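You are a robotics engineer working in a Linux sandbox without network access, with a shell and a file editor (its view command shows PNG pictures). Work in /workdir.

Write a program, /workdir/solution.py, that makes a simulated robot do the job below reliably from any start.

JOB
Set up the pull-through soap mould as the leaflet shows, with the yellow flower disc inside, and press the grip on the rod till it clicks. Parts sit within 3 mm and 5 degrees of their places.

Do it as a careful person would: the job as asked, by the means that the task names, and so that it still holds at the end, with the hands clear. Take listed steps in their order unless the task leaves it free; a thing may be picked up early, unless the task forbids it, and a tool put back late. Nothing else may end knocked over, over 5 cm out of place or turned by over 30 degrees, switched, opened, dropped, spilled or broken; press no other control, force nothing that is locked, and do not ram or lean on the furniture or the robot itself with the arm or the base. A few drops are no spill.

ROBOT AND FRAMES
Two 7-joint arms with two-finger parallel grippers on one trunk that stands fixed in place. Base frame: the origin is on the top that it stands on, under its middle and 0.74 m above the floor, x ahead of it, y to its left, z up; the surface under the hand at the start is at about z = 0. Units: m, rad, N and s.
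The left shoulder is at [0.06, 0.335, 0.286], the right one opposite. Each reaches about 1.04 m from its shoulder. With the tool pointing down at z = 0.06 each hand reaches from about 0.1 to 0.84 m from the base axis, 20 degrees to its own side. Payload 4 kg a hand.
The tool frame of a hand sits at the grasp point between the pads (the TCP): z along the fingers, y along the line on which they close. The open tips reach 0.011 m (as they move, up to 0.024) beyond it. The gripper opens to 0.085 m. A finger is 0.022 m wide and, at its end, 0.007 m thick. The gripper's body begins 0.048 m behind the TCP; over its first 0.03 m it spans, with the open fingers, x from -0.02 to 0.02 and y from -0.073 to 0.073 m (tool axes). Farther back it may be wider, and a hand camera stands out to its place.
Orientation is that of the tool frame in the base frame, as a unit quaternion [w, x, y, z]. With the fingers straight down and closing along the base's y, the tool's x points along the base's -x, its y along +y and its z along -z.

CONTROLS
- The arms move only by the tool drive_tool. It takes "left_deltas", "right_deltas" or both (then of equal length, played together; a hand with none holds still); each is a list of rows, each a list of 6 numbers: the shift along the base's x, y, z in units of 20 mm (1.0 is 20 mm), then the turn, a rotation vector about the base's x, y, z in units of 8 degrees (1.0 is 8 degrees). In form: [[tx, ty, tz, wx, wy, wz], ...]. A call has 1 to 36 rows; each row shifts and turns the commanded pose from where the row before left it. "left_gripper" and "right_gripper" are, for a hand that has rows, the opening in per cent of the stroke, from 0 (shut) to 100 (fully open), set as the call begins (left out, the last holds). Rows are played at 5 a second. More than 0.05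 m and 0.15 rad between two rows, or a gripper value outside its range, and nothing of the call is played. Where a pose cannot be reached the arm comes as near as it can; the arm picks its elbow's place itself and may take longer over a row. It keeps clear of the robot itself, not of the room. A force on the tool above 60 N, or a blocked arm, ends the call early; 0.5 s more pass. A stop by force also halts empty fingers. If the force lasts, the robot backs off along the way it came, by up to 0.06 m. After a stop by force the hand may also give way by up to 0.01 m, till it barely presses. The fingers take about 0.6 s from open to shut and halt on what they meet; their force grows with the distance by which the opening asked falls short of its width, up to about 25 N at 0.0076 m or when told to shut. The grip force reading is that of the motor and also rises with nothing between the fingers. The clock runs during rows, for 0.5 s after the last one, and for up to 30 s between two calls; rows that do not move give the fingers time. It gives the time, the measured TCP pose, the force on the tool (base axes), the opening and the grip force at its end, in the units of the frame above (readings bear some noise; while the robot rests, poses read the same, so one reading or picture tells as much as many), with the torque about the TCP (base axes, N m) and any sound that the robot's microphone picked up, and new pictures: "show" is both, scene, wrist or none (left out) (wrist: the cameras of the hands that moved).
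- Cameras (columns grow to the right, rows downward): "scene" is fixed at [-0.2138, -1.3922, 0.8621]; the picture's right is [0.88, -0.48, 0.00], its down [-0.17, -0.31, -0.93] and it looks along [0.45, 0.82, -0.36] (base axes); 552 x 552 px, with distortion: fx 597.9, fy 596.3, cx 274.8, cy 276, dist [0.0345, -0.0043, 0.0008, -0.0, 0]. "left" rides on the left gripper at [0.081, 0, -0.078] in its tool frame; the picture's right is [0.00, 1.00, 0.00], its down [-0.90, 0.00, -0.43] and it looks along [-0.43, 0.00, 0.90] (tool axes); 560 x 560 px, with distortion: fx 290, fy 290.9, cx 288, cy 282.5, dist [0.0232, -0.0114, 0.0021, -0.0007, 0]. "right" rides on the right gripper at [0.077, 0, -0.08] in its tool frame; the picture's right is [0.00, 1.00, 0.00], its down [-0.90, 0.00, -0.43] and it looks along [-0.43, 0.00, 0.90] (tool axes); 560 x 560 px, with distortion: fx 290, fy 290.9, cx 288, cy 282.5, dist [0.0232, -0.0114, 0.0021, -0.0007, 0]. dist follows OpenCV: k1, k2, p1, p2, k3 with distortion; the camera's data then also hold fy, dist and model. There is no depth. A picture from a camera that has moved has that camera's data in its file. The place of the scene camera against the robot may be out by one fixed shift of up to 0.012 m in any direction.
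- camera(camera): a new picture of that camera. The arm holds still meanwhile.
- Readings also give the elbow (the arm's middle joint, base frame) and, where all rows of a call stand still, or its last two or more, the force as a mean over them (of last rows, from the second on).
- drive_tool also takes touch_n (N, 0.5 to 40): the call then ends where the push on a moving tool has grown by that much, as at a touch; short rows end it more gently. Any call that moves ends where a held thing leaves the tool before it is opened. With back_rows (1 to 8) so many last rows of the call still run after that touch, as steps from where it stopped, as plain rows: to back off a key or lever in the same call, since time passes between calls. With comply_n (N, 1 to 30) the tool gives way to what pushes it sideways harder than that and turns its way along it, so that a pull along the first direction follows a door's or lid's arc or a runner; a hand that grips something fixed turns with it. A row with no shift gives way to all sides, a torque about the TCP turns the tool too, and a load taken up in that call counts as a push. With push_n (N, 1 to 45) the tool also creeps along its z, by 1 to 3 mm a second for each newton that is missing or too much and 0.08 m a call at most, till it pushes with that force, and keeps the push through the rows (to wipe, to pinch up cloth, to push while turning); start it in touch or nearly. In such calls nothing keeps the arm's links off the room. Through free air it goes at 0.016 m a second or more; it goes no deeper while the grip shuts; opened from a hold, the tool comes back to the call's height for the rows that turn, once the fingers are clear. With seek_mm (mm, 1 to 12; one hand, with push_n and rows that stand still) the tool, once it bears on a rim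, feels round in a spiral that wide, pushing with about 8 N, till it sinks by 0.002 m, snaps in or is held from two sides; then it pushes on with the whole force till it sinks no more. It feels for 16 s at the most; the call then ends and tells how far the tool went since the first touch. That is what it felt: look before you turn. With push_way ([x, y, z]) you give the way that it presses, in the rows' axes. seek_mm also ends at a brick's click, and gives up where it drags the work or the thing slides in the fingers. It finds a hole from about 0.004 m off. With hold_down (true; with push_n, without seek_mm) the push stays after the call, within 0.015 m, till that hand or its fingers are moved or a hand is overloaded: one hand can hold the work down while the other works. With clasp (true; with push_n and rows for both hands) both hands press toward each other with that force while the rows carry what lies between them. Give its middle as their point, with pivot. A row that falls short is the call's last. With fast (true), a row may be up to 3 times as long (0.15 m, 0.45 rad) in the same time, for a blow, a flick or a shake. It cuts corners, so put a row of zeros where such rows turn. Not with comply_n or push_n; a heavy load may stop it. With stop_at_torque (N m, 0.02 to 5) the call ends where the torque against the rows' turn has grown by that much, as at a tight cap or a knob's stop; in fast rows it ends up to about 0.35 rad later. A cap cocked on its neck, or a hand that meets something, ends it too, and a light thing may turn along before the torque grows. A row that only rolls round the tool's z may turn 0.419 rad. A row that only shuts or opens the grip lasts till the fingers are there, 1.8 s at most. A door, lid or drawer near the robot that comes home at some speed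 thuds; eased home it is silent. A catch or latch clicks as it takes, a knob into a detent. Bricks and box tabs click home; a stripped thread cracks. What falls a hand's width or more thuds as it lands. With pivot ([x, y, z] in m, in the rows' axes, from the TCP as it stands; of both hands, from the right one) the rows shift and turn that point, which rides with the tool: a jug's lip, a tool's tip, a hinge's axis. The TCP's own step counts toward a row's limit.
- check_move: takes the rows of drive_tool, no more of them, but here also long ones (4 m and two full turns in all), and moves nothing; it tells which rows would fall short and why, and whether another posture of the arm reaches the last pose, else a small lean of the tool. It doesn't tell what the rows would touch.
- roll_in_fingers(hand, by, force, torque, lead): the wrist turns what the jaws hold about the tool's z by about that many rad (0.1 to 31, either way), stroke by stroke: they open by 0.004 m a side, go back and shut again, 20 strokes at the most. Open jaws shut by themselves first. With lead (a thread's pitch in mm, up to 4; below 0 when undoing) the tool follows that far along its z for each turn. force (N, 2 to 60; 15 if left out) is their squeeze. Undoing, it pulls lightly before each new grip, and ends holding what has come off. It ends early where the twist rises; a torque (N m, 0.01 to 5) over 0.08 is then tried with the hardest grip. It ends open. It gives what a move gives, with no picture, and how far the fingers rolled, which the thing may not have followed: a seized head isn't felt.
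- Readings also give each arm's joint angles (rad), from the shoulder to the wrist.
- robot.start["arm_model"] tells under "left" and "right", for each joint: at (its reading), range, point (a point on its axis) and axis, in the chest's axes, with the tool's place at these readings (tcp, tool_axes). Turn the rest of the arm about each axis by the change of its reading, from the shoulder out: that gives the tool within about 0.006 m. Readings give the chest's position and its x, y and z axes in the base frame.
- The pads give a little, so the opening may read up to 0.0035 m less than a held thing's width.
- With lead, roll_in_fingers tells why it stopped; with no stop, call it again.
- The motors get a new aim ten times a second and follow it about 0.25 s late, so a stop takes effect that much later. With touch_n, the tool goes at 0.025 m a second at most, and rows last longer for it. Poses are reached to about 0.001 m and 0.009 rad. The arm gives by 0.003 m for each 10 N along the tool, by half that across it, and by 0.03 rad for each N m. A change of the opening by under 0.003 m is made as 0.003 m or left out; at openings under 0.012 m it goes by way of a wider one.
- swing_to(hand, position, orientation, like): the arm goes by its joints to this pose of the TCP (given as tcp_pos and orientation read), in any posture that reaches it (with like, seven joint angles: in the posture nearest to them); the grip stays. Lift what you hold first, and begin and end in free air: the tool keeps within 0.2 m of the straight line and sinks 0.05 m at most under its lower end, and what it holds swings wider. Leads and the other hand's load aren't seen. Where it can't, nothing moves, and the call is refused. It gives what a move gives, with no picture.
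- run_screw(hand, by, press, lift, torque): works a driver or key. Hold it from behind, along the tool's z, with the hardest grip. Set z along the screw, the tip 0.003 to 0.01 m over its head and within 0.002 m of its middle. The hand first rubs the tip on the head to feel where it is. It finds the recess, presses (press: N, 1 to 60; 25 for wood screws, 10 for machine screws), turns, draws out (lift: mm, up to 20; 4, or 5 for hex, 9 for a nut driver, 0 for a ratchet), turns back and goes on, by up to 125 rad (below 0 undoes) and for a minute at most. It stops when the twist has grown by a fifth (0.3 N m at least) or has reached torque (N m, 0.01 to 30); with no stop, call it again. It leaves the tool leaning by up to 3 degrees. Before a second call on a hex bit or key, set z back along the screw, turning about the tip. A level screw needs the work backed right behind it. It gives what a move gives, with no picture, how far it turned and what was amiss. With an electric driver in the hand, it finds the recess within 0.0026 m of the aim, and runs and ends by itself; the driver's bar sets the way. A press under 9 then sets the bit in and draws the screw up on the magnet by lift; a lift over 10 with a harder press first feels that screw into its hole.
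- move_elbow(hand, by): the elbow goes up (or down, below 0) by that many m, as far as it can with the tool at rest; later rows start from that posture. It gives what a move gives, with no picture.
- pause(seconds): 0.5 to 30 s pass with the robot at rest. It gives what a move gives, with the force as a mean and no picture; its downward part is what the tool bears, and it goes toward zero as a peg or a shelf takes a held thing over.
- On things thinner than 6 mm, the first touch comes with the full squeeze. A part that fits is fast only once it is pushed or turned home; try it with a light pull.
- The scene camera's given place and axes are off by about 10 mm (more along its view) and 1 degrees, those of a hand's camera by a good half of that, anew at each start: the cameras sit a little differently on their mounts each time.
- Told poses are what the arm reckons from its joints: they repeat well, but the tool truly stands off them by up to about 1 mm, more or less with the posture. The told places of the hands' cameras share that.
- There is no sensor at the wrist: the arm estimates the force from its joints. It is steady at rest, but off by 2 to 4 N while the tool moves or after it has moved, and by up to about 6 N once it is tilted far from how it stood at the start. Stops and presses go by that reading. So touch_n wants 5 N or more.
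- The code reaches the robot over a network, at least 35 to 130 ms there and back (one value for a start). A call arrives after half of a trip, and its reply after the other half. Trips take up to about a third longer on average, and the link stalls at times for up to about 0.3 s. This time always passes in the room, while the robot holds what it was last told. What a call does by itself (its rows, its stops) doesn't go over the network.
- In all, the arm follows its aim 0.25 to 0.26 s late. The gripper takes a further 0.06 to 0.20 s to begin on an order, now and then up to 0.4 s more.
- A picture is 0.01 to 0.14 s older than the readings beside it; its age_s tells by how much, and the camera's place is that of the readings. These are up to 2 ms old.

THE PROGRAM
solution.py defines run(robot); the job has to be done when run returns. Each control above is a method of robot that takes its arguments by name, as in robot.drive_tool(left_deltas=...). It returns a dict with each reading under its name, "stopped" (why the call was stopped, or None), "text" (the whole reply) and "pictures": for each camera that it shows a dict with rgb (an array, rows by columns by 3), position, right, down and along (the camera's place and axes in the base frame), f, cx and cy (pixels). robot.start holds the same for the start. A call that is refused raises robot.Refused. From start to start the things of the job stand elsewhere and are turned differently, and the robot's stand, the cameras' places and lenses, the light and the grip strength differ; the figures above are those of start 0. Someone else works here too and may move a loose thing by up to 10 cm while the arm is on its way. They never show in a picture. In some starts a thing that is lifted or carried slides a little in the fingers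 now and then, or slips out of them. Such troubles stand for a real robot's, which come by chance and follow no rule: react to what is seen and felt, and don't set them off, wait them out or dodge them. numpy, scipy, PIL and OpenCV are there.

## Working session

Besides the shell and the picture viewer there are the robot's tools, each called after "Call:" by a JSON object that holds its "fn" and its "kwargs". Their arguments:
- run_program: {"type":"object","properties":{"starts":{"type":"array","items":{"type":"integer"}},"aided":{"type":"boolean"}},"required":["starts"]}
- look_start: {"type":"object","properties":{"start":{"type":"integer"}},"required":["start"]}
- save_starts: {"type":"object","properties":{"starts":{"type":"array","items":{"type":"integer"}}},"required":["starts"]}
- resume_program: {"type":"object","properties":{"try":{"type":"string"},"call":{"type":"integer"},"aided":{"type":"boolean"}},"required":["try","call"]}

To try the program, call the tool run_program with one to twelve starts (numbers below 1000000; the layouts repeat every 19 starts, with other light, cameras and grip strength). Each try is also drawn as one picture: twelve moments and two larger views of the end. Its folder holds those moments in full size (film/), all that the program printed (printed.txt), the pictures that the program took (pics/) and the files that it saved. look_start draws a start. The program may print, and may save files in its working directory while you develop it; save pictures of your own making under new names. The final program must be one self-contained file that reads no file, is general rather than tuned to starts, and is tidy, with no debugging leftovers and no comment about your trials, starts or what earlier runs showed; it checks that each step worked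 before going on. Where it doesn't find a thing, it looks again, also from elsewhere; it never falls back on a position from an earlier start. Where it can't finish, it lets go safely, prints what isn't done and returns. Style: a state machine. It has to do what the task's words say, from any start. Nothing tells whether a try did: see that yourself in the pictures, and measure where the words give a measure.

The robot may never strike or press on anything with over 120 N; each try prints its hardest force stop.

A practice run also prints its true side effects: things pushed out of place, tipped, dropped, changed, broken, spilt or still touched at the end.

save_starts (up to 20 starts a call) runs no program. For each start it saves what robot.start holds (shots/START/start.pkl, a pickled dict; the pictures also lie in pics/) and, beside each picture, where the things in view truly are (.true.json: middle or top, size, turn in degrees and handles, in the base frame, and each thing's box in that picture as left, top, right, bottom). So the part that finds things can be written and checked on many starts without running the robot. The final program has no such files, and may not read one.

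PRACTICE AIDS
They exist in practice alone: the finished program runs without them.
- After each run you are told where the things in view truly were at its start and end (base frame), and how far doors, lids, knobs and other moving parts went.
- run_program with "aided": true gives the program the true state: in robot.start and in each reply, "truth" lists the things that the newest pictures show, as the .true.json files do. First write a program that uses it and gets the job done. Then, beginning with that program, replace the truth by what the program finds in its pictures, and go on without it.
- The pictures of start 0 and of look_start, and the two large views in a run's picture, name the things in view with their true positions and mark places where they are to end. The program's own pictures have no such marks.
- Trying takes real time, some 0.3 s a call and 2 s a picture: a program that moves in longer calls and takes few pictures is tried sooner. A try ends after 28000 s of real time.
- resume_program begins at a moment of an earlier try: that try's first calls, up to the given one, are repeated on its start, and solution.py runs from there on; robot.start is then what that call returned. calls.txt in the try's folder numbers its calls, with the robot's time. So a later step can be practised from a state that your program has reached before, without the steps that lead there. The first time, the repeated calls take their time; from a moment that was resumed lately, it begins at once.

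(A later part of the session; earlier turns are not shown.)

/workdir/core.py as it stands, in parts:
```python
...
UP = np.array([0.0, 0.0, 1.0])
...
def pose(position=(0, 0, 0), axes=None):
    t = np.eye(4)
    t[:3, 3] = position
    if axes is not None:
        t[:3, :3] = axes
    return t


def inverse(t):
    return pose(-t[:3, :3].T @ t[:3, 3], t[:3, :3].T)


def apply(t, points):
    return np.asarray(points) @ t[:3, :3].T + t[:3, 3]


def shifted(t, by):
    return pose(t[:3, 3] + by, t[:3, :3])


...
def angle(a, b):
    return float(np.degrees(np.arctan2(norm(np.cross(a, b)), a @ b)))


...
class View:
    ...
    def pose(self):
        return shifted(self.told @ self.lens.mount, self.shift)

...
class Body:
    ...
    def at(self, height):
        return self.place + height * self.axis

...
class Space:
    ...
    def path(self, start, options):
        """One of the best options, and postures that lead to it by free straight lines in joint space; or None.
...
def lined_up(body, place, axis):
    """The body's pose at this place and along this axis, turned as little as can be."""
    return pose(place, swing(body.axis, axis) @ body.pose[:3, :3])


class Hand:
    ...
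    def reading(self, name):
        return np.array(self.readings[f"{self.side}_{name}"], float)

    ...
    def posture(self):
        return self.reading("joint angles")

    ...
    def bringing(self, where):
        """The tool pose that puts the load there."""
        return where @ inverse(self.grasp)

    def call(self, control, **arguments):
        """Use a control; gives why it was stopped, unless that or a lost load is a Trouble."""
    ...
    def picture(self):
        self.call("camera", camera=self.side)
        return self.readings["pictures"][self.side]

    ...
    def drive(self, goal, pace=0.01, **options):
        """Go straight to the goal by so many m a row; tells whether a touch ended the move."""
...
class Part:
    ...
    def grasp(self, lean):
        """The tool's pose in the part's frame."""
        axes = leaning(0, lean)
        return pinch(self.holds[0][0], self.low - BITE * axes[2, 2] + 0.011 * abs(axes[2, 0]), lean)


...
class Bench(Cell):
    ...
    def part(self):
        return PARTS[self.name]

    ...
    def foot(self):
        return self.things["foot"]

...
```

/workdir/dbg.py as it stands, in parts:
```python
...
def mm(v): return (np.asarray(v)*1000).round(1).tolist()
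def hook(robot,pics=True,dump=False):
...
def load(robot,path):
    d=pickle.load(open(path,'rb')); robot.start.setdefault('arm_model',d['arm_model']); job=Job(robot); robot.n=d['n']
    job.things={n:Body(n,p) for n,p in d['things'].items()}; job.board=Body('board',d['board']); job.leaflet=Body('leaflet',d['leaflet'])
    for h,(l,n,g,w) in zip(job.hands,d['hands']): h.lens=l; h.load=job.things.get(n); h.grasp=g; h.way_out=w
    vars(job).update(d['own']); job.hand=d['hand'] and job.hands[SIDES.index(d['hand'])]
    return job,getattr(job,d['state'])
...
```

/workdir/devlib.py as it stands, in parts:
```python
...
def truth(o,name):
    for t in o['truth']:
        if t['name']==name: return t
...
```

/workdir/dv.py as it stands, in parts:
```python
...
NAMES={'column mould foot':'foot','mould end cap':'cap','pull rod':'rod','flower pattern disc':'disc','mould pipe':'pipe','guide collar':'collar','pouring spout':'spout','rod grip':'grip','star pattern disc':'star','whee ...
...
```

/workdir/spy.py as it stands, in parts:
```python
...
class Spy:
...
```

```bash
cd /workdir && ls runs/032_start82 | head -80 && cat runs/032_start82/log.txt | head -150 | cut -c1-240
```

```text
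calls.txt
film
film.png
fit001.pkl
fit001_0.jpg
fit002.pkl
fit002_0.jpg
fit003.pkl
fit003_0.jpg
fit005.pkl
fit005_0.jpg
fit005_1.jpg
fit006.pkl
fit006_0.jpg
fit006_1.jpg
fit007.pkl
fit007_0.jpg
fit007_1.jpg
fit009.pkl
fit009_0.jpg
fit009_1.jpg
fit010.pkl
fit010_0.jpg
fit011.pkl
fit011_0.jpg
fit012.pkl
fit012_0.jpg
fit014.pkl
fit014_0.jpg
fit014_1.jpg
fit015.pkl
fit015_0.jpg
fit015_1.jpg
fit017.pkl
fit017_0.jpg
fit017_1.jpg
fit018.pkl
fit018_0.jpg
fit018_1.jpg
fit019.pkl
fit019_0.jpg
fit019_1.jpg
fit021.pkl
fit021_0.jpg
fit021_1.jpg
fit022.pkl
fit022_0.jpg
fit023.pkl
fit023_0.jpg
fit024.pkl
fit024_0.jpg
fit027.pkl
fit027_0.jpg
fit027_1.jpg
log.txt
pics
printed.txt
s0021.pkl
s0032.pkl
s0033.pkl
s0045.pkl
s0057.pkl
s0062.pkl
s0072.pkl
s0075.pkl
s0085.pkl
s0086.pkl
s0091.pkl
s0092.pkl
s0102.pkl
s0106.pkl
s0113.pkl
s0125.pkl
s0127.pkl
s0136.pkl
s0140.pkl
s0145.pkl
s0146.pkl
s0154.pkl
s0160.pkl
== orient None None #0 t0 real 0
== fetch cap None #21 t40 real 89
  fit1 #25 | cap d[-1.4 -0.7 -0.0] 0.2° t0.1 s0.76/323 err[-0.1 0.5 0.1] T0
  fit2 #27 | cap d[-0.1 -0.1 -0.0] 0.1° t0.2 s0.73/392 err[-0.2 0.3 0.1] T0
  fit3 #29 | cap d[-0.0 0.3 0.0] 0.1° t0.1 s0.71/460 err[-0.2 0.6 0.1] T0
== carry cap right #32 t86 real 143
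== aim cap right #33 t90 real 150
  among4 #41 | cap d[0.6 -1.1 0.3] 0.5° t0.5 s0.59/726 err[0.4 -0.2 0.1] T1
  fit5 #41 | foot d[0.3 -0.2 0.4] 0.2° t0.1 s0.56/937 err[0.8 0.5 -0.0] T0
  fit6 #41 | cap d[0.4 0.1 -0.3] 1.3° t1.4 s0.57/286 err[0.8 -0.1 -0.3] T1 | foot d[-0.2 -0.3 -0.1] 0.0° t0.1 s0.47/932 err[0.6 0.2 -0.1] T0
== seat cap right #45 t106 real 176
== inspect cap right #57 t118 real 195
  fit7 #62 | foot d[-0.5 0.7 -0.1] 0.1° t0.0 s0.57/872 err[0.0 0.9 -0.2] T0
  among8 #62 | cap d[0.4 0.2 -0.2] 0.4° t0.4 s0.60/490 err[-0.6 1.1 0.0] T0
  fit9 #62 | foot d[-0.0 -0.1 0.0] 0.0° t0.1 s0.55/873 err[-0.0 0.8 -0.2] T0 | cap d[-0.0 -0.0 -0.0] 0.1° t0.5 s0.59/490 err[-0.6 1.1 0.0] T0
== fetch rod right #62 t136 real 209
  fit10 #65 | rod d[-1.1 0.4 -0.1] 0.1° t90.1 s0.58/204 err[0.5 0.6 -0.2] T90
  fit11 #67 | rod d[-0.0 0.3 -0.0] 0.1° t90.1 s0.54/219 err[0.4 0.9 -0.3] T90
  fit12 #69 | rod d[-0.2 -0.4 0.2] 0.2° t90.0 s0.66/299 err[0.2 0.5 -0.1] T90
== carry rod right #72 t153 real 225
   !! refused swing_to it found no way there; nothing moved [0.29 0.06 0.22]
== aim rod right #75 t167 real 240
  among13 #81 | rod d[1.5 -0.1 0.9] 0.6° t0.8 s0.46/380 err[0.3 -0.4 -0.2] T1
  fit14 #81 | cap d[0.4 -0.9 -0.5] 0.3° t0.8 s0.65/302 err[0.8 0.2 -0.4] T0
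  fit15 #81 | rod d[-0.1 -1.6 -0.1] 0.3° t1.1 s0.55/220 err[0.1 -2.0 -0.3] T1 | cap d[-0.1 -0.6 -0.0] 0.1° t0.8 s0.56/302 err[0.7 -0.4 -0.4] T0
== seat rod right #85 t183 real 261
   #86 drive_tool stopped in row 7 (right hand): the force on the tool changed by as much as was asked; the commanded pose now lies on the row's line, as far along as the tool got
seat (rod): the rod caught on the cap
== recover rod right #86 t185 real 264
== carry rod right #91 t193 real 273
== aim rod right #92 t194 real 274
  among16 #98 | rod d[0.2 1.0 -2.0] 0.2° t0.2 s0.46/400 err[0.3 -0.3 0.4] T1
  fit17 #98 | cap d[0.1 -0.5 -0.5] 0.5° t1.3 s0.67/301 err[0.7 -0.9 -1.0] T0
  fit18 #98 | rod d[-0.3 -1.7 -0.3] 0.1° t0.3 s0.53/225 err[0.0 -1.9 0.2] T1 | cap d[-0.2 -0.4 0.0] 0.2° t1.1 s0.48/300 err[0.5 -1.3 -0.9] T0
== seat rod right #102 t211 real 298
== inspect rod right #106 t218 real 306
  fit19 #113 | foot d[0.4 0.6 -0.4] 0.1° t0.0 s0.55/635 err[0.4 1.4 -0.6] T0
  among20 #113 | rod d[-0.1 -1.0 0.7] 0.1° t0.1 s0.70/317 err[0.3 0.4 0.6] T0
  fit21 #113 | foot d[-0.2 -0.1 0.2] 0.1° t0.1 s0.54/652 err[0.2 1.4 -0.4] T0 | rod d[0.0 0.4 -0.1] 0.0° t0.1 s0.68/317 err[0.3 0.8 0.5] T0
== fetch disc right #113 t242 real 325
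  fit22 #118 | disc d[-0.7 -0.5 0.0] 0.1° t0.1 s0.63/269 err[-0.5 0.6 -0.5] T0
  fit23 #120 | disc d[-0.0 0.2 0.0] 0.1° t0.2 s0.62/310 err[-0.5 0.8 -0.5] T0
  fit24 #122 | disc d[-0.2 0.1 0.0] 0.1° t0.3 s0.64/339 err[-0.7 0.9 -0.5] T0
== carry disc right #125 t261 real 344
== aim disc right #127 t266 real 351
  among25 #132 | disc d[0.3 -0.9 0.3] 0.3° t0.2 s0.54/539 err[0.7 1.0 0.1] T0
  among26 #132 | rod d[0.6 -0.8 0.1] 0.2° t0.2 s0.69/289 err[0.8 0.6 0.2] T0
  fit27 #132 | disc d[0.1 0.2 -0.1] 0.4° t0.6 s0.47/273 err[0.8 1.2 0.0] T0 | rod d[-0.1 0.1 -0.1] 0.0° t0.2 s0.69/285 err[0.7 0.7 0.1] T0
== seat disc right #136 t283 real 377
   #140 drive_tool stopped in row 5 (right hand): the force on the tool changed by as much as was asked; the commanded pose now lies on the row's line, as far along as the tool got
seat (disc): the disc caught on its way down
== recover disc right #140 t290 real 391
== carry disc right #145 t300 real 405
== aim disc right #146 t300 real 407
  among28 #154 | disc d[2.5 -4.4 12.9] 10.7° t10.8 s0.06/345 err[2.5 -4.3 77.8] T1
aim (disc): the disc cannot be made out in the hand
== recover disc right #154 t324 real 439
== carry disc right #160 t333 real 452
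== aim disc right #161 t334 real 453
  among29 #169 | disc d[2.0 -2.5 10.6] 13.5° t13.5 s0.05/374 err[1.9 -2.5 75.5] T1
aim (disc): the disc cannot be made out in the hand
== recover disc right #169 t348 real 474
== carry disc right #175 t359 real 487
== aim disc right #176 t360 real 489
  among30 #183 | disc d[0.3 -0.5 13.6] 3.5° t3.5 s0.06/373 err[0.3 -0.3 78.1] T1
aim (disc): the disc cannot be made out in the hand
== recover disc right #183 t374 real 510
== carry disc right #189 t387 real 527
== aim disc right #191 t390 real 531
  among31 #200 | disc d[-3.0 2.1 12.0] 9.9° t9.9 s0.06/399 err[-2.9 2.3 77.5] T1
aim (disc): the disc cannot be made out in the hand
== recover disc right #200 t406 real 555
== carry disc right #207 t420 real 572
== aim disc right #209 t423 real 577
  among32 #216 | disc d[0.6 -0.4 9.2] 12.9° t12.9 s0.06/387 err[-0.3 -0.8 73.8] T1
aim (disc): the disc cannot be made out in the hand
== recover disc right #216 t444 real 607
== carry disc right #222 t456 real 622
== aim disc right #223 t457 real 624
  among33 #230 | disc d[-2.3 4.3 15.1] 14.8° t14.7 s0.07/378 err[-3.1 4.1 80.8] T1
aim (disc): the disc cannot be made out in the hand
== recover disc right #230 t469 real 641
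== carry disc right #236 t479 real 654
== aim disc right #238 t482 real 659
  among34 #246 | disc d[3.2 -5.2 11.1] 13.1° t13.1 s0.06/373 err[2.5 -5.8 76.3] T1
aim (disc): the disc cannot be made out in the hand
== recover disc right #246 t499 real 692
== carry disc right #252 t512 real 713
== aim disc right #254 t516 real 721
  among35 #261 | disc d[-0.6 5.2 14.1] 11.4° t11.2 s0.09/374 err[-1.5 5.8 79.5] T1
aim (disc): the disc cannot be made out in the hand
== recover disc right #261 t533 real 754
== carry disc right #267 t542 real 770
== aim disc right #269 t554 real 795
  among36 #276 | disc d[1.7 -6.1 10.7] 12.1° t12.3 s0.06/383 err[2.6 -5.6 75.4] T1
aim (disc): the disc cannot be made out in the hand
== give_up disc right #276 t573 real 831
   #283 drive_tool stopped in row 2 (right hand): the force on the tool changed by as much as was asked; the commanded pose now lies on the row's line, as far along as the tool got
Not done: the disc, pipe, collar, spout, grip.
```

```bash
cd /workdir && cat dev_stub.py dev_resume.py; cat resume.txt; cat dev_drop.py
```

```text
import sys; sys.path.insert(0,'/workdir')
from dbg import *
@quiet
def run(robot):
    robot=Spy(robot); hook(robot,dump=True); Job(robot).run()
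import sys; sys.path.insert(0,'/workdir')
from dbg import *
import os,glob
@quiet
def run(robot):
    robot=Spy(robot); hook(robot,dump=True)
    path,stop=open('/workdir/resume.txt').read().split()
    job,state=load(robot,path)
    if stop!='-':
        f=job.choose
        def choose():
            if len(job.stack)>=int(stop) and job.checked: return None
            return f()
        job.choose=choose
    run_from(job,state)
/workdir/runs/024_start5/s0178.pkl 4
import sys; sys.path.insert(0,'/workdir')
from dbg import *
import os
@quiet
def run(robot):
    robot=Spy(robot); hook(robot,dump=True); job=Job(robot)
    start=os.getcwd().split('start')[-1]
    plan=dict(l.split(':') for l in open('/workdir/drops.txt').read().split())
    todo=plan.get(start,'').split(',')
    carry=Job.carry
    def dropping(self):
        if self.name in todo:
            todo.remove(self.name); h=self.hand; b=h.load; h.load=None
            h.rows([[0.3,0.3,0.1,0,0,0]]*3,**{h.side+'_gripper':100.}); raise Missing(b.name,'was dropped for practice')
        return carry(self)
    dropping.__name__='carry'; Job.carry=dropping
    job.run()
```

```bash
cd /workdir && cat dbg.py spy.py; ls runs/032_start82/film
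```

```text
# development hooks: overlays and state dumps
import sys; sys.path.insert(0,'/workdir')
import core
from core import *
from spy import Spy
from dv import draw,NAMES
import pickle,time,functools
np.set_printoptions(suppress=True,linewidth=200)
N=[0]
def mm(v): return (np.asarray(v)*1000).round(1).tolist()
def hook(robot,pics=True,dump=False):
    def report(tag,job,bodies,before,views):
        N[0]+=1
        s='  %s%d #%d'%(tag,N[0],robot.n)
        for b,p in zip(bodies,before):
            t=next((t for n,t in robot.truth.items() if NAMES.get(n)==b.name),None)
            s+=' | %s d%s %.1f° t%.1f s%.2f/%d'%(b.name,mm(b.middle-apply(p,UP*b.shape.height/2)),angle(b.axis,p[:3,2]),b.tilt,b.support,b.seen)
            if t: s+=' err%s T%d'%(mm(b.middle-t['centre']),t['tilt'])
        print(s.replace(', ',' '))
        if pics and tag=='fit':
            c=bodies[0].at(0.01) if len(bodies)<2 or bodies[0].name!='foot' else bodies[1].at(bodies[1].shape.height*.7)
            for i,v in enumerate(views):
                im=draw(v,list(bodies),float(np.clip(norm(v.pose[:3,3]-c)*12,1.0,3)),c,others=list(job.things.values()))
                cv2.imwrite('fit%03d_%d.jpg'%(N[0],i),im)
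            if dump: pickle.dump(dict(views=[light(v) for v in views],names=[b.name for b in bodies],before=before,things={n:b.pose for n,b in job.things.items()},truth=dict(robot.truth)),open('fit%03d.pkl'%N[0],'wb'))
    orig=Job.refit
    def refit(self,bodies,views,*a,**k):
        before=[b.pose.copy() for b in bodies]; r=orig(self,bodies,views,*a,**k); report('fit',self,bodies,before,views); return r
    Job.refit=refit
    fa=core.fit_among
    def fit_among(body,trials,views,others):
        fa(body,trials,views,others); report('among',None,[body],[trials[0]],views)
    core.fit_among=fit_among
    t0=time.time()
    for st in STATES:
        def wrap(f):
            @functools.wraps(f)
            def g(self):
                save(self,'s%04d'%robot.n,f.__name__)
                print('== %s %s %s #%d t%.0f real %.0f'%(f.__name__,self.name,self.hand and self.hand.side,robot.n,self.hands[0].readings['t'],time.time()-t0))
                return f(self)
            return g
        if hasattr(Job,st): setattr(Job,st,wrap(getattr(Job,st)))
STATES='orient search level_foot fetch carry aim seat press inspect recover finish give_up set_aside'.split()
def light(v):
    v=copy.copy(v); v.image=v.image.astype(np.uint8); v.likenesses={}; v.tint=v.brightness=v.grid=None; v.lens=copy.copy(v.lens); return v
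def heavy(v):
    v.image=v.image.astype(np.float32); logs=np.log(cv2.GaussianBlur(v.image,(0,0),0.8)+8)
    v.tint,v.brightness=logs[...,::2]-logs[...,1:2],logs.mean(axis=2); v.grid=np.mgrid[2:560:4,2:560:4][::-1].reshape(2,-1).T; return v
def save(job,name,state):
    if job.board is None: return
    own={k:v for k,v in vars(job).items() if k not in('robot','hands','things','board','leaflet','hand','choose')}
    pickle.dump(dict(things={n:b.pose for n,b in job.things.items()},board=job.board.pose,leaflet=job.leaflet.pose,own=own,state=state,hand=job.hand and job.hand.side,
        hands=[(h.lens,h.load and h.load.name,h.grasp,h.way_out) for h in job.hands],n=job.robot.n,readings={k:v for k,v in job.hands[0].readings.items() if k not in('pictures','truth')},arm_model=job.robot.start['arm_model']),open(name+'.pkl','wb'))
def load(robot,path):
    d=pickle.load(open(path,'rb')); robot.start.setdefault('arm_model',d['arm_model']); job=Job(robot); robot.n=d['n']
    job.things={n:Body(n,p) for n,p in d['things'].items()}; job.board=Body('board',d['board']); job.leaflet=Body('leaflet',d['leaflet'])
    for h,(l,n,g,w) in zip(job.hands,d['hands']): h.lens=l; h.load=job.things.get(n); h.grasp=g; h.way_out=w
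    vars(job).update(d['own']); job.hand=d['hand'] and job.hands[SIDES.index(d['hand'])]
    return job,getattr(job,d['state'])
def quiet(f):
    # keeps the log in a file so that the tool's reply stays short
    def g(robot):
        out=sys.stdout
        with open('log.txt','w',buffering=1) as sys.stdout:
            try: f(robot)
            finally: sys.stdout=out
        L=open('log.txt').read().split('\n'); print('\n'.join(l[:150] for l in L if l and not l.startswith((' ','==','RESULT'))))
    return g
def run_from(job,state):
    job.orient=lambda: state; job.run()
# development wrapper: logs calls, keeps pictures with their state
import sys; sys.path.insert(0,'/workdir')
import core,pickle,time,numpy as np
class Spy:
    def __init__(s,robot,verbose=False):
        s._r=robot; s.start=robot.start; s.Refused=robot.Refused; s.n=0; s.verbose=verbose; s.truth={}; s.note(robot.start)
    def note(s,o):
        for t in o.get('truth') or []:
            if t['centre'][2]<0.55: s.truth[t['name']]=t
    def __getattr__(s,name):
        f=getattr(s._r,name)
        def g(**k):
            try: o=f(**k)
            except s.Refused as e:
                print('   !! refused',name,e,np.round(k.get('position',0),2)); raise
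            s.n+=1; s.note(o)
            extra=[l for l in o['text'].split('\n') if not l.startswith(('t:','left_','right_','chest','head pan','left joints','right joints','picture','truth','stops so far'))]
            if 'heard' in o['text']: extra.append(str([(a,o[a]) for a in o if 'hear' in a or 'sound' in a]))
            if name!='camera' and (extra or s.verbose): print('   #%d %s'%(s.n,name),' | '.join(extra)[:400])
            return o
        return g
00_0s.png
01_24s.png
02_72s.png
03_90s.png
04_113s.png
05_153s.png
06_201s.png
07_261s.png
08_332s.png
09_389s.png
10_491s.png
11_604s.png
```

```bash
cd /workdir && cat src/g_cell.py
```

```text
# ----------------------------------------------------------------------------
# The workplace
# ----------------------------------------------------------------------------

# Viewpoints of the left hand over the board, mirrored for the right: azimuth, slant, distance, and aim from its middle.
SURVEY = ((180, 22, 0.41, 0.02, 0.17), (270, 26, 0.38, 0, 0.2), (0, 22, 0.37, -0.08, 0.13), (60, 45, 0.4, -0.04, 0.03))
PARKING = {"left": ((0.27, 0.51, 0.28), (0.13, 0.59, 0.28)), "right": ((0.27, -0.31, 0.28), (0.2, -0.52, 0.32))}
THINGS = ("foot", "cap", "spout", "disc", "star", "wheel", "pipe", "collar", "grip", "rod")


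def eye_at(target, distance, azimuth, slant):
    return target + distance * about("z", azimuth) @ about("y", slant) @ UP


def camera_on(target, distance, azimuth, slant, roll=0):
    """The tool pose whose camera looks at the target from this azimuth, so many degrees off the vertical."""
    axes = leaning(azimuth, slant - angle(CAMERA_VIEW, UP)) @ rotation(CAMERA_VIEW * np.radians(roll))
    return pose(eye_at(target, distance, azimuth, slant) - axes @ CAMERA_PLACE, axes)


def resting(body):
    """Expect the body to stand level on the bench or the board, if it seems to."""
    seen = body.pose
    for level in (0, BOARD_TOP):
        if body.tilt < 1.5 and abs(body.place[2] - level) < 0.004 and body.name != "foot":
            body.pose = pose([*body.place[:2], level], swing(body.axis, UP) @ seen[:3, :3])
            body.expect((30, 30, 0.15), (0.2, 0.2, 30)).pose = seen
            return body
    return body.expect((30, 30, 30), (30, 30, 30))


class Cell:
    """The two arms, and what is known of the things around them."""

    def __init__(self, robot):
        readings = dict(robot.start)
        self.robot = robot
        self.hands = [Hand(robot, readings, side) for side in SIDES]
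        self.things, self.lost, self.last_seen = {}, list(THINGS), {}
        self.board = self.leaflet = None
        self.doubt = 0

    def other(self, hand):
        return self.hands[hand is self.hands[0]]

    def screens(self, hands):
        return [block for hand in hands for block in hand.boxes() + hand.limbs()] + (
            standing_things(self.leaflet.pose) if self.leaflet else [])

    def view(self, hand, picture):
        eye = np.array(picture["position"])
        return View(picture, hand.lens, [block for block in self.screens(self.hands) if block.distance(eye) > 0.025])

    def look(self, hand):
        return self.view(hand, hand.picture())

    def obstacles(self, hand, without=(), other_arm=True, margin=0.003):
        found = room(self.leaflet.pose) + standing_things(self.leaflet.pose) + fixtures(self.board.pose)
        if self.lost:
            found.append(Block.between((0.1, -0.4, 0), (0.7, 0.7, np.clip(hand.pose[2, 3] - 0.06, 0, 0.14))))
        for body in self.things.values():
            if body is not hand.load and body not in without:
                found += solids(body, margin * (3 if body.name == "rod" else 1))
        other = self.other(hand)
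        found.append(pedestal(other.kinematics))
        return found + (other.bulk(other.posture[None]) if other_arm else [])

    def space(self, hand):
        return Space(hand.kinematics, self.obstacles(hand), hand.points())

    def travel(self, hand, options):
        """Take the hand to the start of the best run that a path leads to, and give the option taken."""
        refused, weight = [], 1 if hand.load else 0.4
        for _ in range(4 if options else 0):
            ranked = [option._replace(cost=option.cost + weight * effort(option.posture - hand.posture)
                                      + sum(4 * np.exp(-5 * effort(option.posture - q)) for q in refused)
                                      + (len(refused) + self.doubt) * RANDOM.random()) for option in options]
            way = self.space(hand).path(hand.posture, sorted(ranked, key=lambda option: option.cost))
            if way is None:
                break
            try:
                hand.swing_along(way[1])
                return way[0]
            except Refusal:
                refused.append(way[0].posture)
        raise Trouble(f"there is no free way for the {hand.side} arm")

    def standings(self, hand, poses, penalty=0.0, avoid=()):
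        """The arm's options for standing at one of these poses in free air."""
        space, poses = Space(hand.kinematics, self.obstacles(hand) + list(avoid), hand.points()), np.array(poses)
        return space.options(poses[:, None], penalty + np.where(space.hand_room(poses) < 0.018, 10, 0))

    def rise(self, hand):
        """Take the hand straight up from among the things, as far as there is room."""
        hand.withdraw()
        space, q, goal = self.space(hand), hand.posture[None], hand.pose
        least = np.minimum(space.rooms(q) - MM, 0.015)
        while goal[2, 3] < 0.2:
            q, reached = hand.kinematics.follow(q, shifted(goal, 0.02 * UP)[None])
            if not reached[0] or hand.kinematics.slack(q)[0] < 0.08 or (space.rooms(q) < least).any():
                break
            goal = shifted(goal, 0.02 * UP)
        hand.drive(goal, pace=0.02)

    def park(self, hand, coming=()):
        """Take the hand and its elbow to their own side, clear of the work and of the other arm's coming postures."""
        def aside(q):
            elbow = hand.kinematics.forward(q[None])[1][0, 3]
            return hand.outward * (elbow - hand.kinematics.shoulder)[1] > -0.04

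        def crowding(q):
            if not coming:
                return 0
            return max(0.01 - Space(other.kinematics, hand.bulk(q[None]), points).rooms(np.array(coming)).min(), 0)

        other, places = self.other(hand), PARKING[hand.side]
        points = other.points()
        hand.withdraw()
        there = any(norm(hand.pose[:3, 3] - place) < 0.06 for place in places)
        if there and aside(hand.posture) and not crowding(hand.posture):
            return
        stands = list(itertools.product(range(len(places)), range(0, 360, 30), (0, 0.04)))
        poses = [pose(places[rank] + UP * up, leaning(azimuth, 0)) for rank, azimuth, up in stands]
        options = self.standings(hand, poses, np.array([2.0 * rank for rank, _, _ in stands]))
        self.travel(hand, [option._replace(cost=option.cost + 600 * crowding(option.posture))
                           for option in options if aside(option.posture)])

    def make_room(self, hand, options=()):
        """Park the other hand, clear of the best of this one's options; park this one first if it is in the way."""
        coming = [option.posture for option in sorted(options, key=lambda option: option.cost)[:3]]
        try:
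            self.park(self.other(hand), coming)
        except Trouble:
            self.park(hand)
            self.park(self.other(hand), coming)

    def look_from(self, hand, target, azimuth, slant, distance):
        """A view of the target from about there."""
        changes = list(itertools.product((0, -15, 15, -30, 30), (0, 0.03, 0.06)))
        poses = [camera_on(target, distance + more, azimuth + turn, slant) for turn, more in changes]
        self.travel(hand, self.standings(hand, poses, np.array([abs(turn) / 20 + 30 * more for turn, more in changes])))
        return self.look(hand)

    def look_around(self, hand, bodies, points, slants, avoid=()):
        """Two clear views of these points on the bodies, from sides at about a right angle."""
        target = (points.min(axis=0) + points.max(axis=0)) / 2
        nearest = max(0.2, 2.3 * np.linalg.norm(points - target, axis=1).max())
        screens = self.screens([self.other(hand)])
        others = [body for body in self.things.values() if body not in bodies]
        stands = list(itertools.product((nearest, nearest + 0.05), range(0, 360, 15), slants))
        penalties = [8 * hidden(eye_at(target, *stand), points, screens, others).mean() + 8 * stand[0]
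                     + 2 * max(-heading(stand[1])[1] * hand.outward, 0) for stand in stands]
        rolls = (0, -60, 60, 180)
        poses = [camera_on(target, *stand, roll) for stand in stands for roll in rolls]
        options = self.standings(hand, poses, np.repeat(penalties, len(rolls)), avoid)[:600]
        if not options:
            raise Trouble(f"the {hand.side} hand has no place to look from")
        costs, indices, postures = columns(options)
        azimuths = np.radians([stands[index // len(rolls)][1] for index in indices])
        cosines = np.abs(np.cos(azimuths[:, None] - azimuths))
        alike = np.where(cosines < 0.9, 6 * cosines ** 2, np.inf)
        extra, views = (costs + alike + 0.4 * effort(postures[:, None] - postures)).min(axis=1), []
        for _ in range(2):
            ranked = [option._replace(cost=cost) for option, cost in zip(options, costs + extra) if np.isfinite(cost)]
            extra = alike[np.argmax(indices == self.travel(hand, ranked).index)]
            views.append(self.look(hand))
        return views

    def find_sheets(self):
        """Draw the hands back from the shelf, and find the board and the leaflet; turn the hands till they show."""
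        views = [self.view(hand, self.robot.start["pictures"][hand.side]) for hand in self.hands]
        for hand, view in zip(self.hands, views):
            view.balance()
            hand.drive(shifted(hand.pose, [-0.05, 0, 0]), pace=0.02)
        for turn in (40, 40, -120, 0):
            self.board, self.leaflet = (find_sheet(name, views) for name in ("board", "leaflet"))
            if self.board and self.leaflet:
                return True
            for hand in self.hands:
                hand.drive(hand.pose @ pose(axes=about("z", turn)))
                views.append(self.look(hand))
        return False

    def survey(self):
        """Views of the whole board from both hands."""
        views = []
        self.park(self.hands[1])
        for hand in self.hands:
            for azimuth, slant, distance, x, y in SURVEY:
                with contextlib.suppress(Trouble):
                    views.append(self.look_from(hand, self.board.place + [x, y * hand.outward, 0],
                                                azimuth * hand.outward, slant, distance))
            self.park(hand)
        return views

    def calibrate(self, views):
        """Find the things in the views, and with their help how the cameras sit on the hands."""
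        lenses = [hand.lens for hand in self.hands]
        marks = [next((body.expect((15, 15, 3), (3, 3, 10)) for body in sketches(name, views, levels=(BOARD_TOP,))
                       if body.tilt < 1), None) for name in ("foot", "cap", "star", "wheel")]
        fit([body for body in marks if body], views, (15, 12, 8, 5, 4, 3), lenses=lenses, play=MM)
        for name in THINGS:
            body = find(name, views, list(self.things.values()), standing_things(self.leaflet.pose))
            if body:
                self.things[name] = resting(body)
                self.lost.remove(name)
        fit(list(self.things.values()), views, (5, 4, 3, 2, 2), lenses=lenses, play=MM / 2)
        boards = [board for board in (self.board, find_sheet("board", views)) if board]
        for board in boards:
            fit([board], views, (25, 12, 8, 5, 3), self.things.values(), play=MM)
        self.board = max(boards, key=lambda board: board.evidence)

    def review(self, views, names):
        """Forget those of the named things that the views should show, but do not."""
        for name in [name for name in names if name in self.things]:
            body = copy.copy(self.things[name])
            fit([body.expect((2, 2, 1), (1, 1, 1))], views, (5, 3, 2), self.things.values())
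            if body.seen > 60 and body.support < 0.2:
                self.forget(name)

    def forget(self, name):
        """Put a thing on the list of those to be looked for."""
        if name in self.things:
            self.last_seen[name] = self.things.pop(name).middle
        if name not in self.lost:
            self.lost.append(name)

    def look_for(self, name):
        """Look where a thing was last seen, and then over the bench part by part; gives the views."""
        near = [self.last_seen[name][:2]] if name in self.last_seen else []
        views = []
        for aim in near + [(0.42, 0.45), (0.4, -0.25), (0.25, 0.25), (0.22, -0.05), (0.42, 0.1)]:
            hand = min(self.hands, key=lambda hand: (hand.load is not None, (0.1 - aim[1]) * hand.outward))
            self.make_room(hand)
            for azimuth in np.array([180, 270 * hand.outward, 0]) + 35 * self.doubt:
                with contextlib.suppress(Trouble):
                    views.append(self.look_from(hand, np.array([*aim, 0]), azimuth, 22, 0.33))
            body = find(name, views[-6:], list(self.things.values()), standing_things(self.leaflet.pose))
            if body:
                self.things[name] = body
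                break
        return views
```

```bash
cd /workdir && cat src/b_shapes.py; sed -n 275,290p src/h_job.py
```

```text
# ----------------------------------------------------------------------------
# The things' shapes and colours
# ----------------------------------------------------------------------------

def box_entry(origin, rays, half):
    """The multiple of each ray at which it enters a box about zero; infinite where it misses."""
    a, b = (-half - origin) / (rays + 1e-12), (half - origin) / (rays + 1e-12)
    enter, leave = np.minimum(a, b).max(axis=-1), np.maximum(a, b).min(axis=-1)
    return np.where((enter < leave) & (enter > 0), enter, np.inf)


class Shape:
    """A solid turned about z from outlines of (radius, height), and a plate between two corners; all in mm."""

    def __init__(self, *outlines, plate=None):
        rings = [np.array(o, float) * MM for o in outlines] or [np.zeros((0, 2))]
        self.a = np.vstack(rings)
        self.b = np.vstack([np.roll(r, -1, axis=0) for r in rings])
        self.plate = None if plate is None else np.array(plate) * MM
        self.skin = self.surface(0.015, 12)
        self.height, self.radius = self.skin[:, 2].max(), np.hypot(*self.skin[:, :2].T).max()

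    def surface(self, pitch, spokes, inset=0.0):
        """Points on the outer walls and the plate, so many m inside them."""
        ring = np.array([heading(a) for a in np.arange(spokes) * 360 / spokes])
        points = [ring * (r - min(inset, r)) + z * UP for a, b in zip(self.a, self.b) if b[1] > a[1]
                  for r, z in np.linspace(a, b, int((b[1] - a[1]) / pitch) + 2)]
        if self.plate is not None:
            half = np.ptp(self.plate, axis=0) / 2
            pitch = max(pitch, half.max() / 6)
            points.append(box_points(pose(self.plate.mean(axis=0)), np.maximum(half - inset, 0), pitch))
        return np.vstack(points)

    def hit(self, origin, rays):
        """The least multiple of each ray from the origin that meets the solid."""
        (r0, z0), (r1, z1) = self.a.T, self.b.T
        dr, dz = r1 - r0, z1 - z0
        flat = np.abs(dz) < 1e-9
        slope = dr / np.where(flat, 1, dz)
        at_origin = r0 + slope * (origin[2] - z0)
        d = rays[:, :, None]
        a = d[:, 0] ** 2 + d[:, 1] ** 2 - (slope * d[:, 2]) ** 2
        b = origin[0] * d[:, 0] + origin[1] * d[:, 1] - at_origin * slope * d[:, 2]
        c = origin[0] ** 2 + origin[1] ** 2 - at_origin ** 2
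        with np.errstate(invalid="ignore", divide="ignore"):
            root = np.sqrt(b * b - a * c)
            t = np.where(flat, (z0 - origin[2]) / d[:, 2], np.stack([(-b - root) / a, (-b + root) / a]))
            share = np.where(flat, (np.hypot(origin[0] + t * d[:, 0], origin[1] + t * d[:, 1]) - r0) / dr,
                             (origin[2] + t * d[:, 2] - z0) / dz)
        first = np.where((share >= 0) & (share <= 1) & (t > 0), t, np.inf).min(axis=(0, 2), initial=np.inf)
        if self.plate is not None:
            first = np.minimum(first, box_entry(origin - self.plate.mean(axis=0), rays, np.ptp(self.plate, axis=0) / 2))
        return first

    def edges(self, eye, pitch):
        """Points and tangents of the creases and contours that an eye at this place sees."""
        points, tangents = [], []

        def line(u, v):
            n = int(norm(v - u) / pitch)
            points.append(u + (v - u) * ((np.arange(n) + 0.5) / max(n, 1))[:, None])
            tangents.append(np.tile(unit(v - u), (n, 1)))

        for (r, z), (r1, z1) in zip(self.a, self.b):
            if r > 0:
                t = np.linspace(0, 2 * np.pi, max(8, int(2 * np.pi * r / pitch)), endpoint=False)
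                points.append(np.stack([r * np.cos(t), r * np.sin(t), np.full(len(t), z)], axis=1))
                tangents.append(np.stack([-np.sin(t), np.cos(t), 0 * t], axis=1))
            if z1 > z:
                cosine = (r + (r1 - r) / (z1 - z) * (eye[2] - z)) / max(np.hypot(*eye[:2]), 1e-9)
                for side in (-1, 1) if abs(cosine) < 1 else ():
                    out = heading(bearing(eye) + side * np.degrees(np.arccos(cosine)))
                    line(r * out + z * UP, r1 * out + z1 * UP)
        if self.plate is not None:
            for u, v in itertools.combinations(np.array(list(itertools.product(*self.plate.T))), 2):
                if (u == v).sum() == 2:
                    line(u, v)
        points, tangents = np.vstack(points), np.vstack(tangents)
        distance = np.linalg.norm(points - eye, axis=1)
        seen = self.hit(eye, (points - eye) / distance[:, None]) > distance - 0.3 * MM
        return points[seen], tangents[seen]


DISC = Shape([(3.4, 0), (7.5, 0), (7.5, 17), (3.4, 17)], [(19.2, 0), (21.5, 0), (21.5, 3), (19.2, 3)])
SHAPES = {
    "foot": Shape([(0, 24), (42.3, 25), (42.3, 37), (30.6, 37), (29.5, 25), (0, 25)],
                  plate=[(-55, -55, 3), (55, 55, 25)]),
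    "cap": Shape([(0, 0), (28.4, 0), (28.5, 28), (26.6, 28), (25.5, 7), (8.6, 7), (8.6, 3.5), (0, 3.5)]),
    "rod": Shape([(0, 0), (7.8, 0), (8, 4), (3, 4), (3, 183.7), (1.7, 186), (0, 186)]),
    "disc": DISC,
    "pipe": Shape([(22.5, 0), (24.9, 0), (24.9, 120), (22.5, 120)]),
    "collar": Shape([(26, 0), (28.7, 0), (28.7, 17), (11.7, 17), (10.4, 12), (26, 12)]),
    "spout": Shape([(7.5, 0), (9.6, 0), (10, 14), (15, 14), (15, 16.5), (13.2, 16.5), (28, 37.6), (28, 47),
                    (26, 47), (26, 38), (7.5, 16.5)]),
    "grip": Shape([(4.5, 0), (8, 0), (11, 12), (11, 21), (8, 25), (0, 25), (0, 15), (3.2, 15), (3.2, 2)]),
    "star": DISC,
    "wheel": DISC,
    "board": Shape(plate=[(-130, -290, 8.6), (130, 290, 9)]),
    "leaflet": Shape(plate=[(0, -210, 0), (0.4, 210, 325)]),
}
BOARD_TOP = 0.009
LEAFLET_SLOPE = 35.5

# Each colour is a stretch in (log red/green, log blue/green), with its width and its range of log brightness.
COLOURS = {
    "foot": ((0.36, -0.23), (0.65, -0.6), 0.05, (3, 6)),
    "cap": ((0.62, -0.1), (1.3, -0.3), 0.1, (2, 6)),
    "disc": ((0.14, -0.65), (0.27, -1.9), 0.09, (3, 6)),
    "pipe": ((0.0, -0.05), (0.06, -0.14), 0.04, (3.4, 6)),
    "collar": ((-0.01, 0.01), (-0.06, -0.02), 0.03, (2, 4.65)),
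    "spout": ((-0.5, -0.1), (-1.3, -0.1), 0.09, (2, 6)),
    "grip": ((0.22, -0.16), (0.28, -0.27), 0.03, (3, 4.55)),
    "star": ((-0.28, 0.2), (-0.9, 0.6), 0.09, (3, 6)),
    "wheel": ((0.08, 0.25), (0.4, 0.8), 0.09, (3, 6)),
    "board": ((-0.235, -0.1), (-0.205, -0.1), 0.04, (3.5, 6)),
    "leaflet": ((0.0, -0.04), (0.04, -0.08), 0.04, (4.5, 6)),
}
        hand.load, hand.way_out = None, [way_out]
        hand.set_fingers(hand.opening + 0.015)
        hand.withdraw()
        hand.set_fingers(STROKE)

    def free_spots(self, hand):
        """Places on the board or the bench that lie well away from the board's edge and from all things."""
        spots = np.mgrid[0.22:0.4:0.02, -0.3:0.52:0.02, 0:1].reshape(3, -1).T
        inside = self.inside_board(spots)
        spots[inside > 0, 2] = BOARD_TOP
        things = fixtures(self.board.pose)[1:] + standing_things(self.leaflet.pose) + self.neighbours(hand.load)
        around = np.min([solid.distance(spots + UP * up) for solid in things for up in (0.01, 0.1)], axis=0)
        afar = np.abs(spots[:, 1] - 0.1 - 0.1 * hand.outward)
        merit = np.minimum(np.minimum(around, 2 * np.abs(inside)), 0.11) - 0.05 * afar
        chosen = []
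        for spot in spots[np.argsort(-merit + 0.01 * self.doubt * RANDOM.random(len(spots)))]:
```

```bash
cd /workdir && cat > solution.py <<'EOF'
import sys; sys.path.insert(0,'/workdir')
from dbg import *
def run(robot):
    robot=Spy(robot); hook(robot,dump=False)
    job,state=load(robot,'/workdir/runs/032_start82/s0136.pkl')
    hand=job.hand; body=hand.load; guide=job.things['rod']; part=job.part; foot=job.foot
    top, end = guide.shape.height, part.seat + part.drop - foot.axis @ (guide.place - foot.place)
    print('top,end',top,end,'guide tilt',guide.tilt,'grasp',mm(hand.grasp[:3,3]))
    def st(tag):
        print(tag,'F',hand.reading('force').round(1),'T',hand.reading('torque').round(2),'pos',mm(hand.pose[:3,3]),'rel',mm(apply(inverse(guide.pose),body.place)),'ang %.2f'%angle(body.axis,guide.axis),'q',hand.posture.round(2))
    st('start')
    for k,h in enumerate(np.arange(top - 0.004, end + 0.02, -0.04)):
        goal = hand.bringing(lined_up(body, guide.at(h), guide.axis))
        t=hand.drive(shifted(hand.pose, guide.at(h) - body.place) if k else goal, touch_n=10)
        st('h%.0f %s'%(h*1000,t))
    hand.call('pause',seconds=0.6); st('pause')
    for h in job.hands:
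        p=h.picture(); cv2.imwrite('at_%s.png'%h.side,p['rgb'][...,::-1])
    print({n:(t['centre'],t['tilt']) for n,t in robot.truth.items() if NAMES.get(n) in ('disc','rod','cap','foot')})
    print('model',mm(body.middle),mm(guide.middle))
    for i in range(3):
        hand.drive(shifted(hand.pose,UP*0.002)); st('up')
EOF
```

```text
(no output)
```

Call:
{"fn": "resume_program", "kwargs": {"try": "032_start82", "call": 136, "aided": true}}

```text
start 82: the program ran to its end; ended at 293 s after 10 calls; force stops 0; side effects: wj column rod is still touched; picture: runs/033_start82/film.png
truly, at the start (base frame, m): column mould foot middle [0.269, 0.071, 0.028], turned -90.0 degrees; mould end cap middle [0.401, 0.208, 0.023], turned -143.0 degrees; pull rod middle [0.424, -0.106, 0.032], turned 0.0 degrees; flower pattern disc middle [0.2, 0.282, 0.018], turned 12.0 degrees; mould pipe middle [0.371, 0.313, 0.069], turned 61.0 degrees; guide collar middle [0.224, -0.034, 0.018], turned 112.0 degrees; pouring spout middle [0.356, -0.158, 0.033], turned 7.0 degrees; rod grip middle [0.354, -0.017, 0.022], turned 89.0 degrees; wheel pattern disc middle [0.283, 0.318, 0.018], turned -90.0 degrees; star pattern disc middle [0.283, 0.174, 0.018], turned -90.0 degrees; leaflet middle [0.58, 0.085, 0.133], turned -90.0 degrees; column mould kit board middle [0.329, 0.071, 0.018], turned -90.0 degrees; leaflet middle [0.556, 0.085, 0.773], turned 90.0 degrees
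truly, at the end (base frame, m): column mould foot middle [0.269, 0.071, 0.028], turned -90.0 degrees; mould end cap middle [0.269, 0.071, 0.049], turned 158.0 degrees; pull rod middle [0.269, 0.071, 0.138], turned -164.0 degrees; flower pattern disc middle [0.27, 0.071, 0.057], turned 9.0 degrees; mould pipe middle [0.371, 0.313, 0.069], turned 61.0 degrees; guide collar middle [0.223, -0.034, 0.018], turned 112.0 degrees; pouring spout middle [0.356, -0.159, 0.033], turned 7.0 degrees; rod grip middle [0.353, -0.018, 0.022], turned 89.0 degrees; column mould kit board middle [0.329, 0.071, 0.018], turned -90.0 degrees; star pattern disc middle [0.283, 0.174, 0.018], turned -90.0 degrees; wheel pattern disc middle [0.283, 0.318, 0.018], turned -90.0 degrees; leaflet middle [0.58, 0.085, 0.133], turned -90.0 degrees
top,end 0.186 0.025955078998164367 guide tilt 0.2306832057848478 grasp [14.1, -0.2, 28.1]
start F [-0.6 -0.8  1. ] T [ 0.   -0.1  -0.19] pos [271.4, 66.0, 257.3] rel [0.5, -0.0, 187.3] ang 0.47 q [ 0.63  0.3  -0.02  1.9  -0.8   1.   -1.23]
h182 False F [-1.1 -2.5  1.7] T [ 0.09 -0.16 -0.17] pos [272.9, 65.3, 251.4] rel [0.8, -0.2, 181.6] ang 0.20 q [ 0.62  0.32 -0.02  1.92 -0.83  0.99 -1.18]
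h142 False F [-0.8 -2.9  0. ] T [ 0.28  0.   -0.32] pos [271.6, 65.8, 211.8] rel [-0.6, 0.2, 142.0] ang 0.15 q [ 0.6   0.38 -0.04  1.98 -0.89  0.9  -1.08]
h102 False F [-0.6 -0.4  0. ] T [-0.06  0.12 -0.09] pos [272.7, 65.7, 172.2] rel [0.3, -0.0, 102.4] ang 0.15 q [ 0.58  0.46 -0.07  2.02 -0.96  0.81 -0.95]
h62 False F [-1.8 -1.3  1.5] T [ 0.06 -0.1  -0.27] pos [272.0, 65.1, 131.4] rel [-0.5, -0.7, 61.6] ang 0.15 q [ 0.56  0.56 -0.1   2.06 -1.05  0.73 -0.81]
pause F [-1.7 -1.1  0.4] T [ 0.04 -0.1  -0.25] pos [272.2, 65.3, 131.4] rel [-0.3, -0.5, 61.6] ang 0.15 q [ 0.56  0.56 -0.1   2.06 -1.05  0.73 -0.81]
{'column mould foot': ([0.269, 0.071, 0.028], 0), 'mould end cap': ([0.269, 0.071, 0.049], 0), 'pull rod': ([0.269, 0.071, 0.132], 1), 'flower pattern disc': ([0.269, 0.071, 0.051], 0)}
model [269.4, 71.3, 109.2] [269.7, 71.7, 132.1]
up F [ 0.1  0.4 -0.9] T [-0.03  0.06 -0.04] pos [272.9, 65.5, 133.4] rel [0.3, -0.3, 63.6] ang 0.19 q [ 0.56  0.55 -0.1   2.05 -1.04  0.74 -0.82]
up F [-0.4 -0.4 -0.1] T [ 0.05 -0.06 -0.14] pos [272.8, 65.4, 135.4] rel [0.3, -0.4, 65.6] ang 0.15 q [ 0.56  0.55 -0.1   2.05 -1.03  0.74 -0.83]
up F [-0.5 -0.8 -0.6] T [ 0.05 -0.02 -0.13] pos [273.0, 65.5, 137.3] rel [0.5, -0.2, 67.5] ang 0.25 q [ 0.56  0.55 -0.1   2.05 -1.03  0.74 -0.83]
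```

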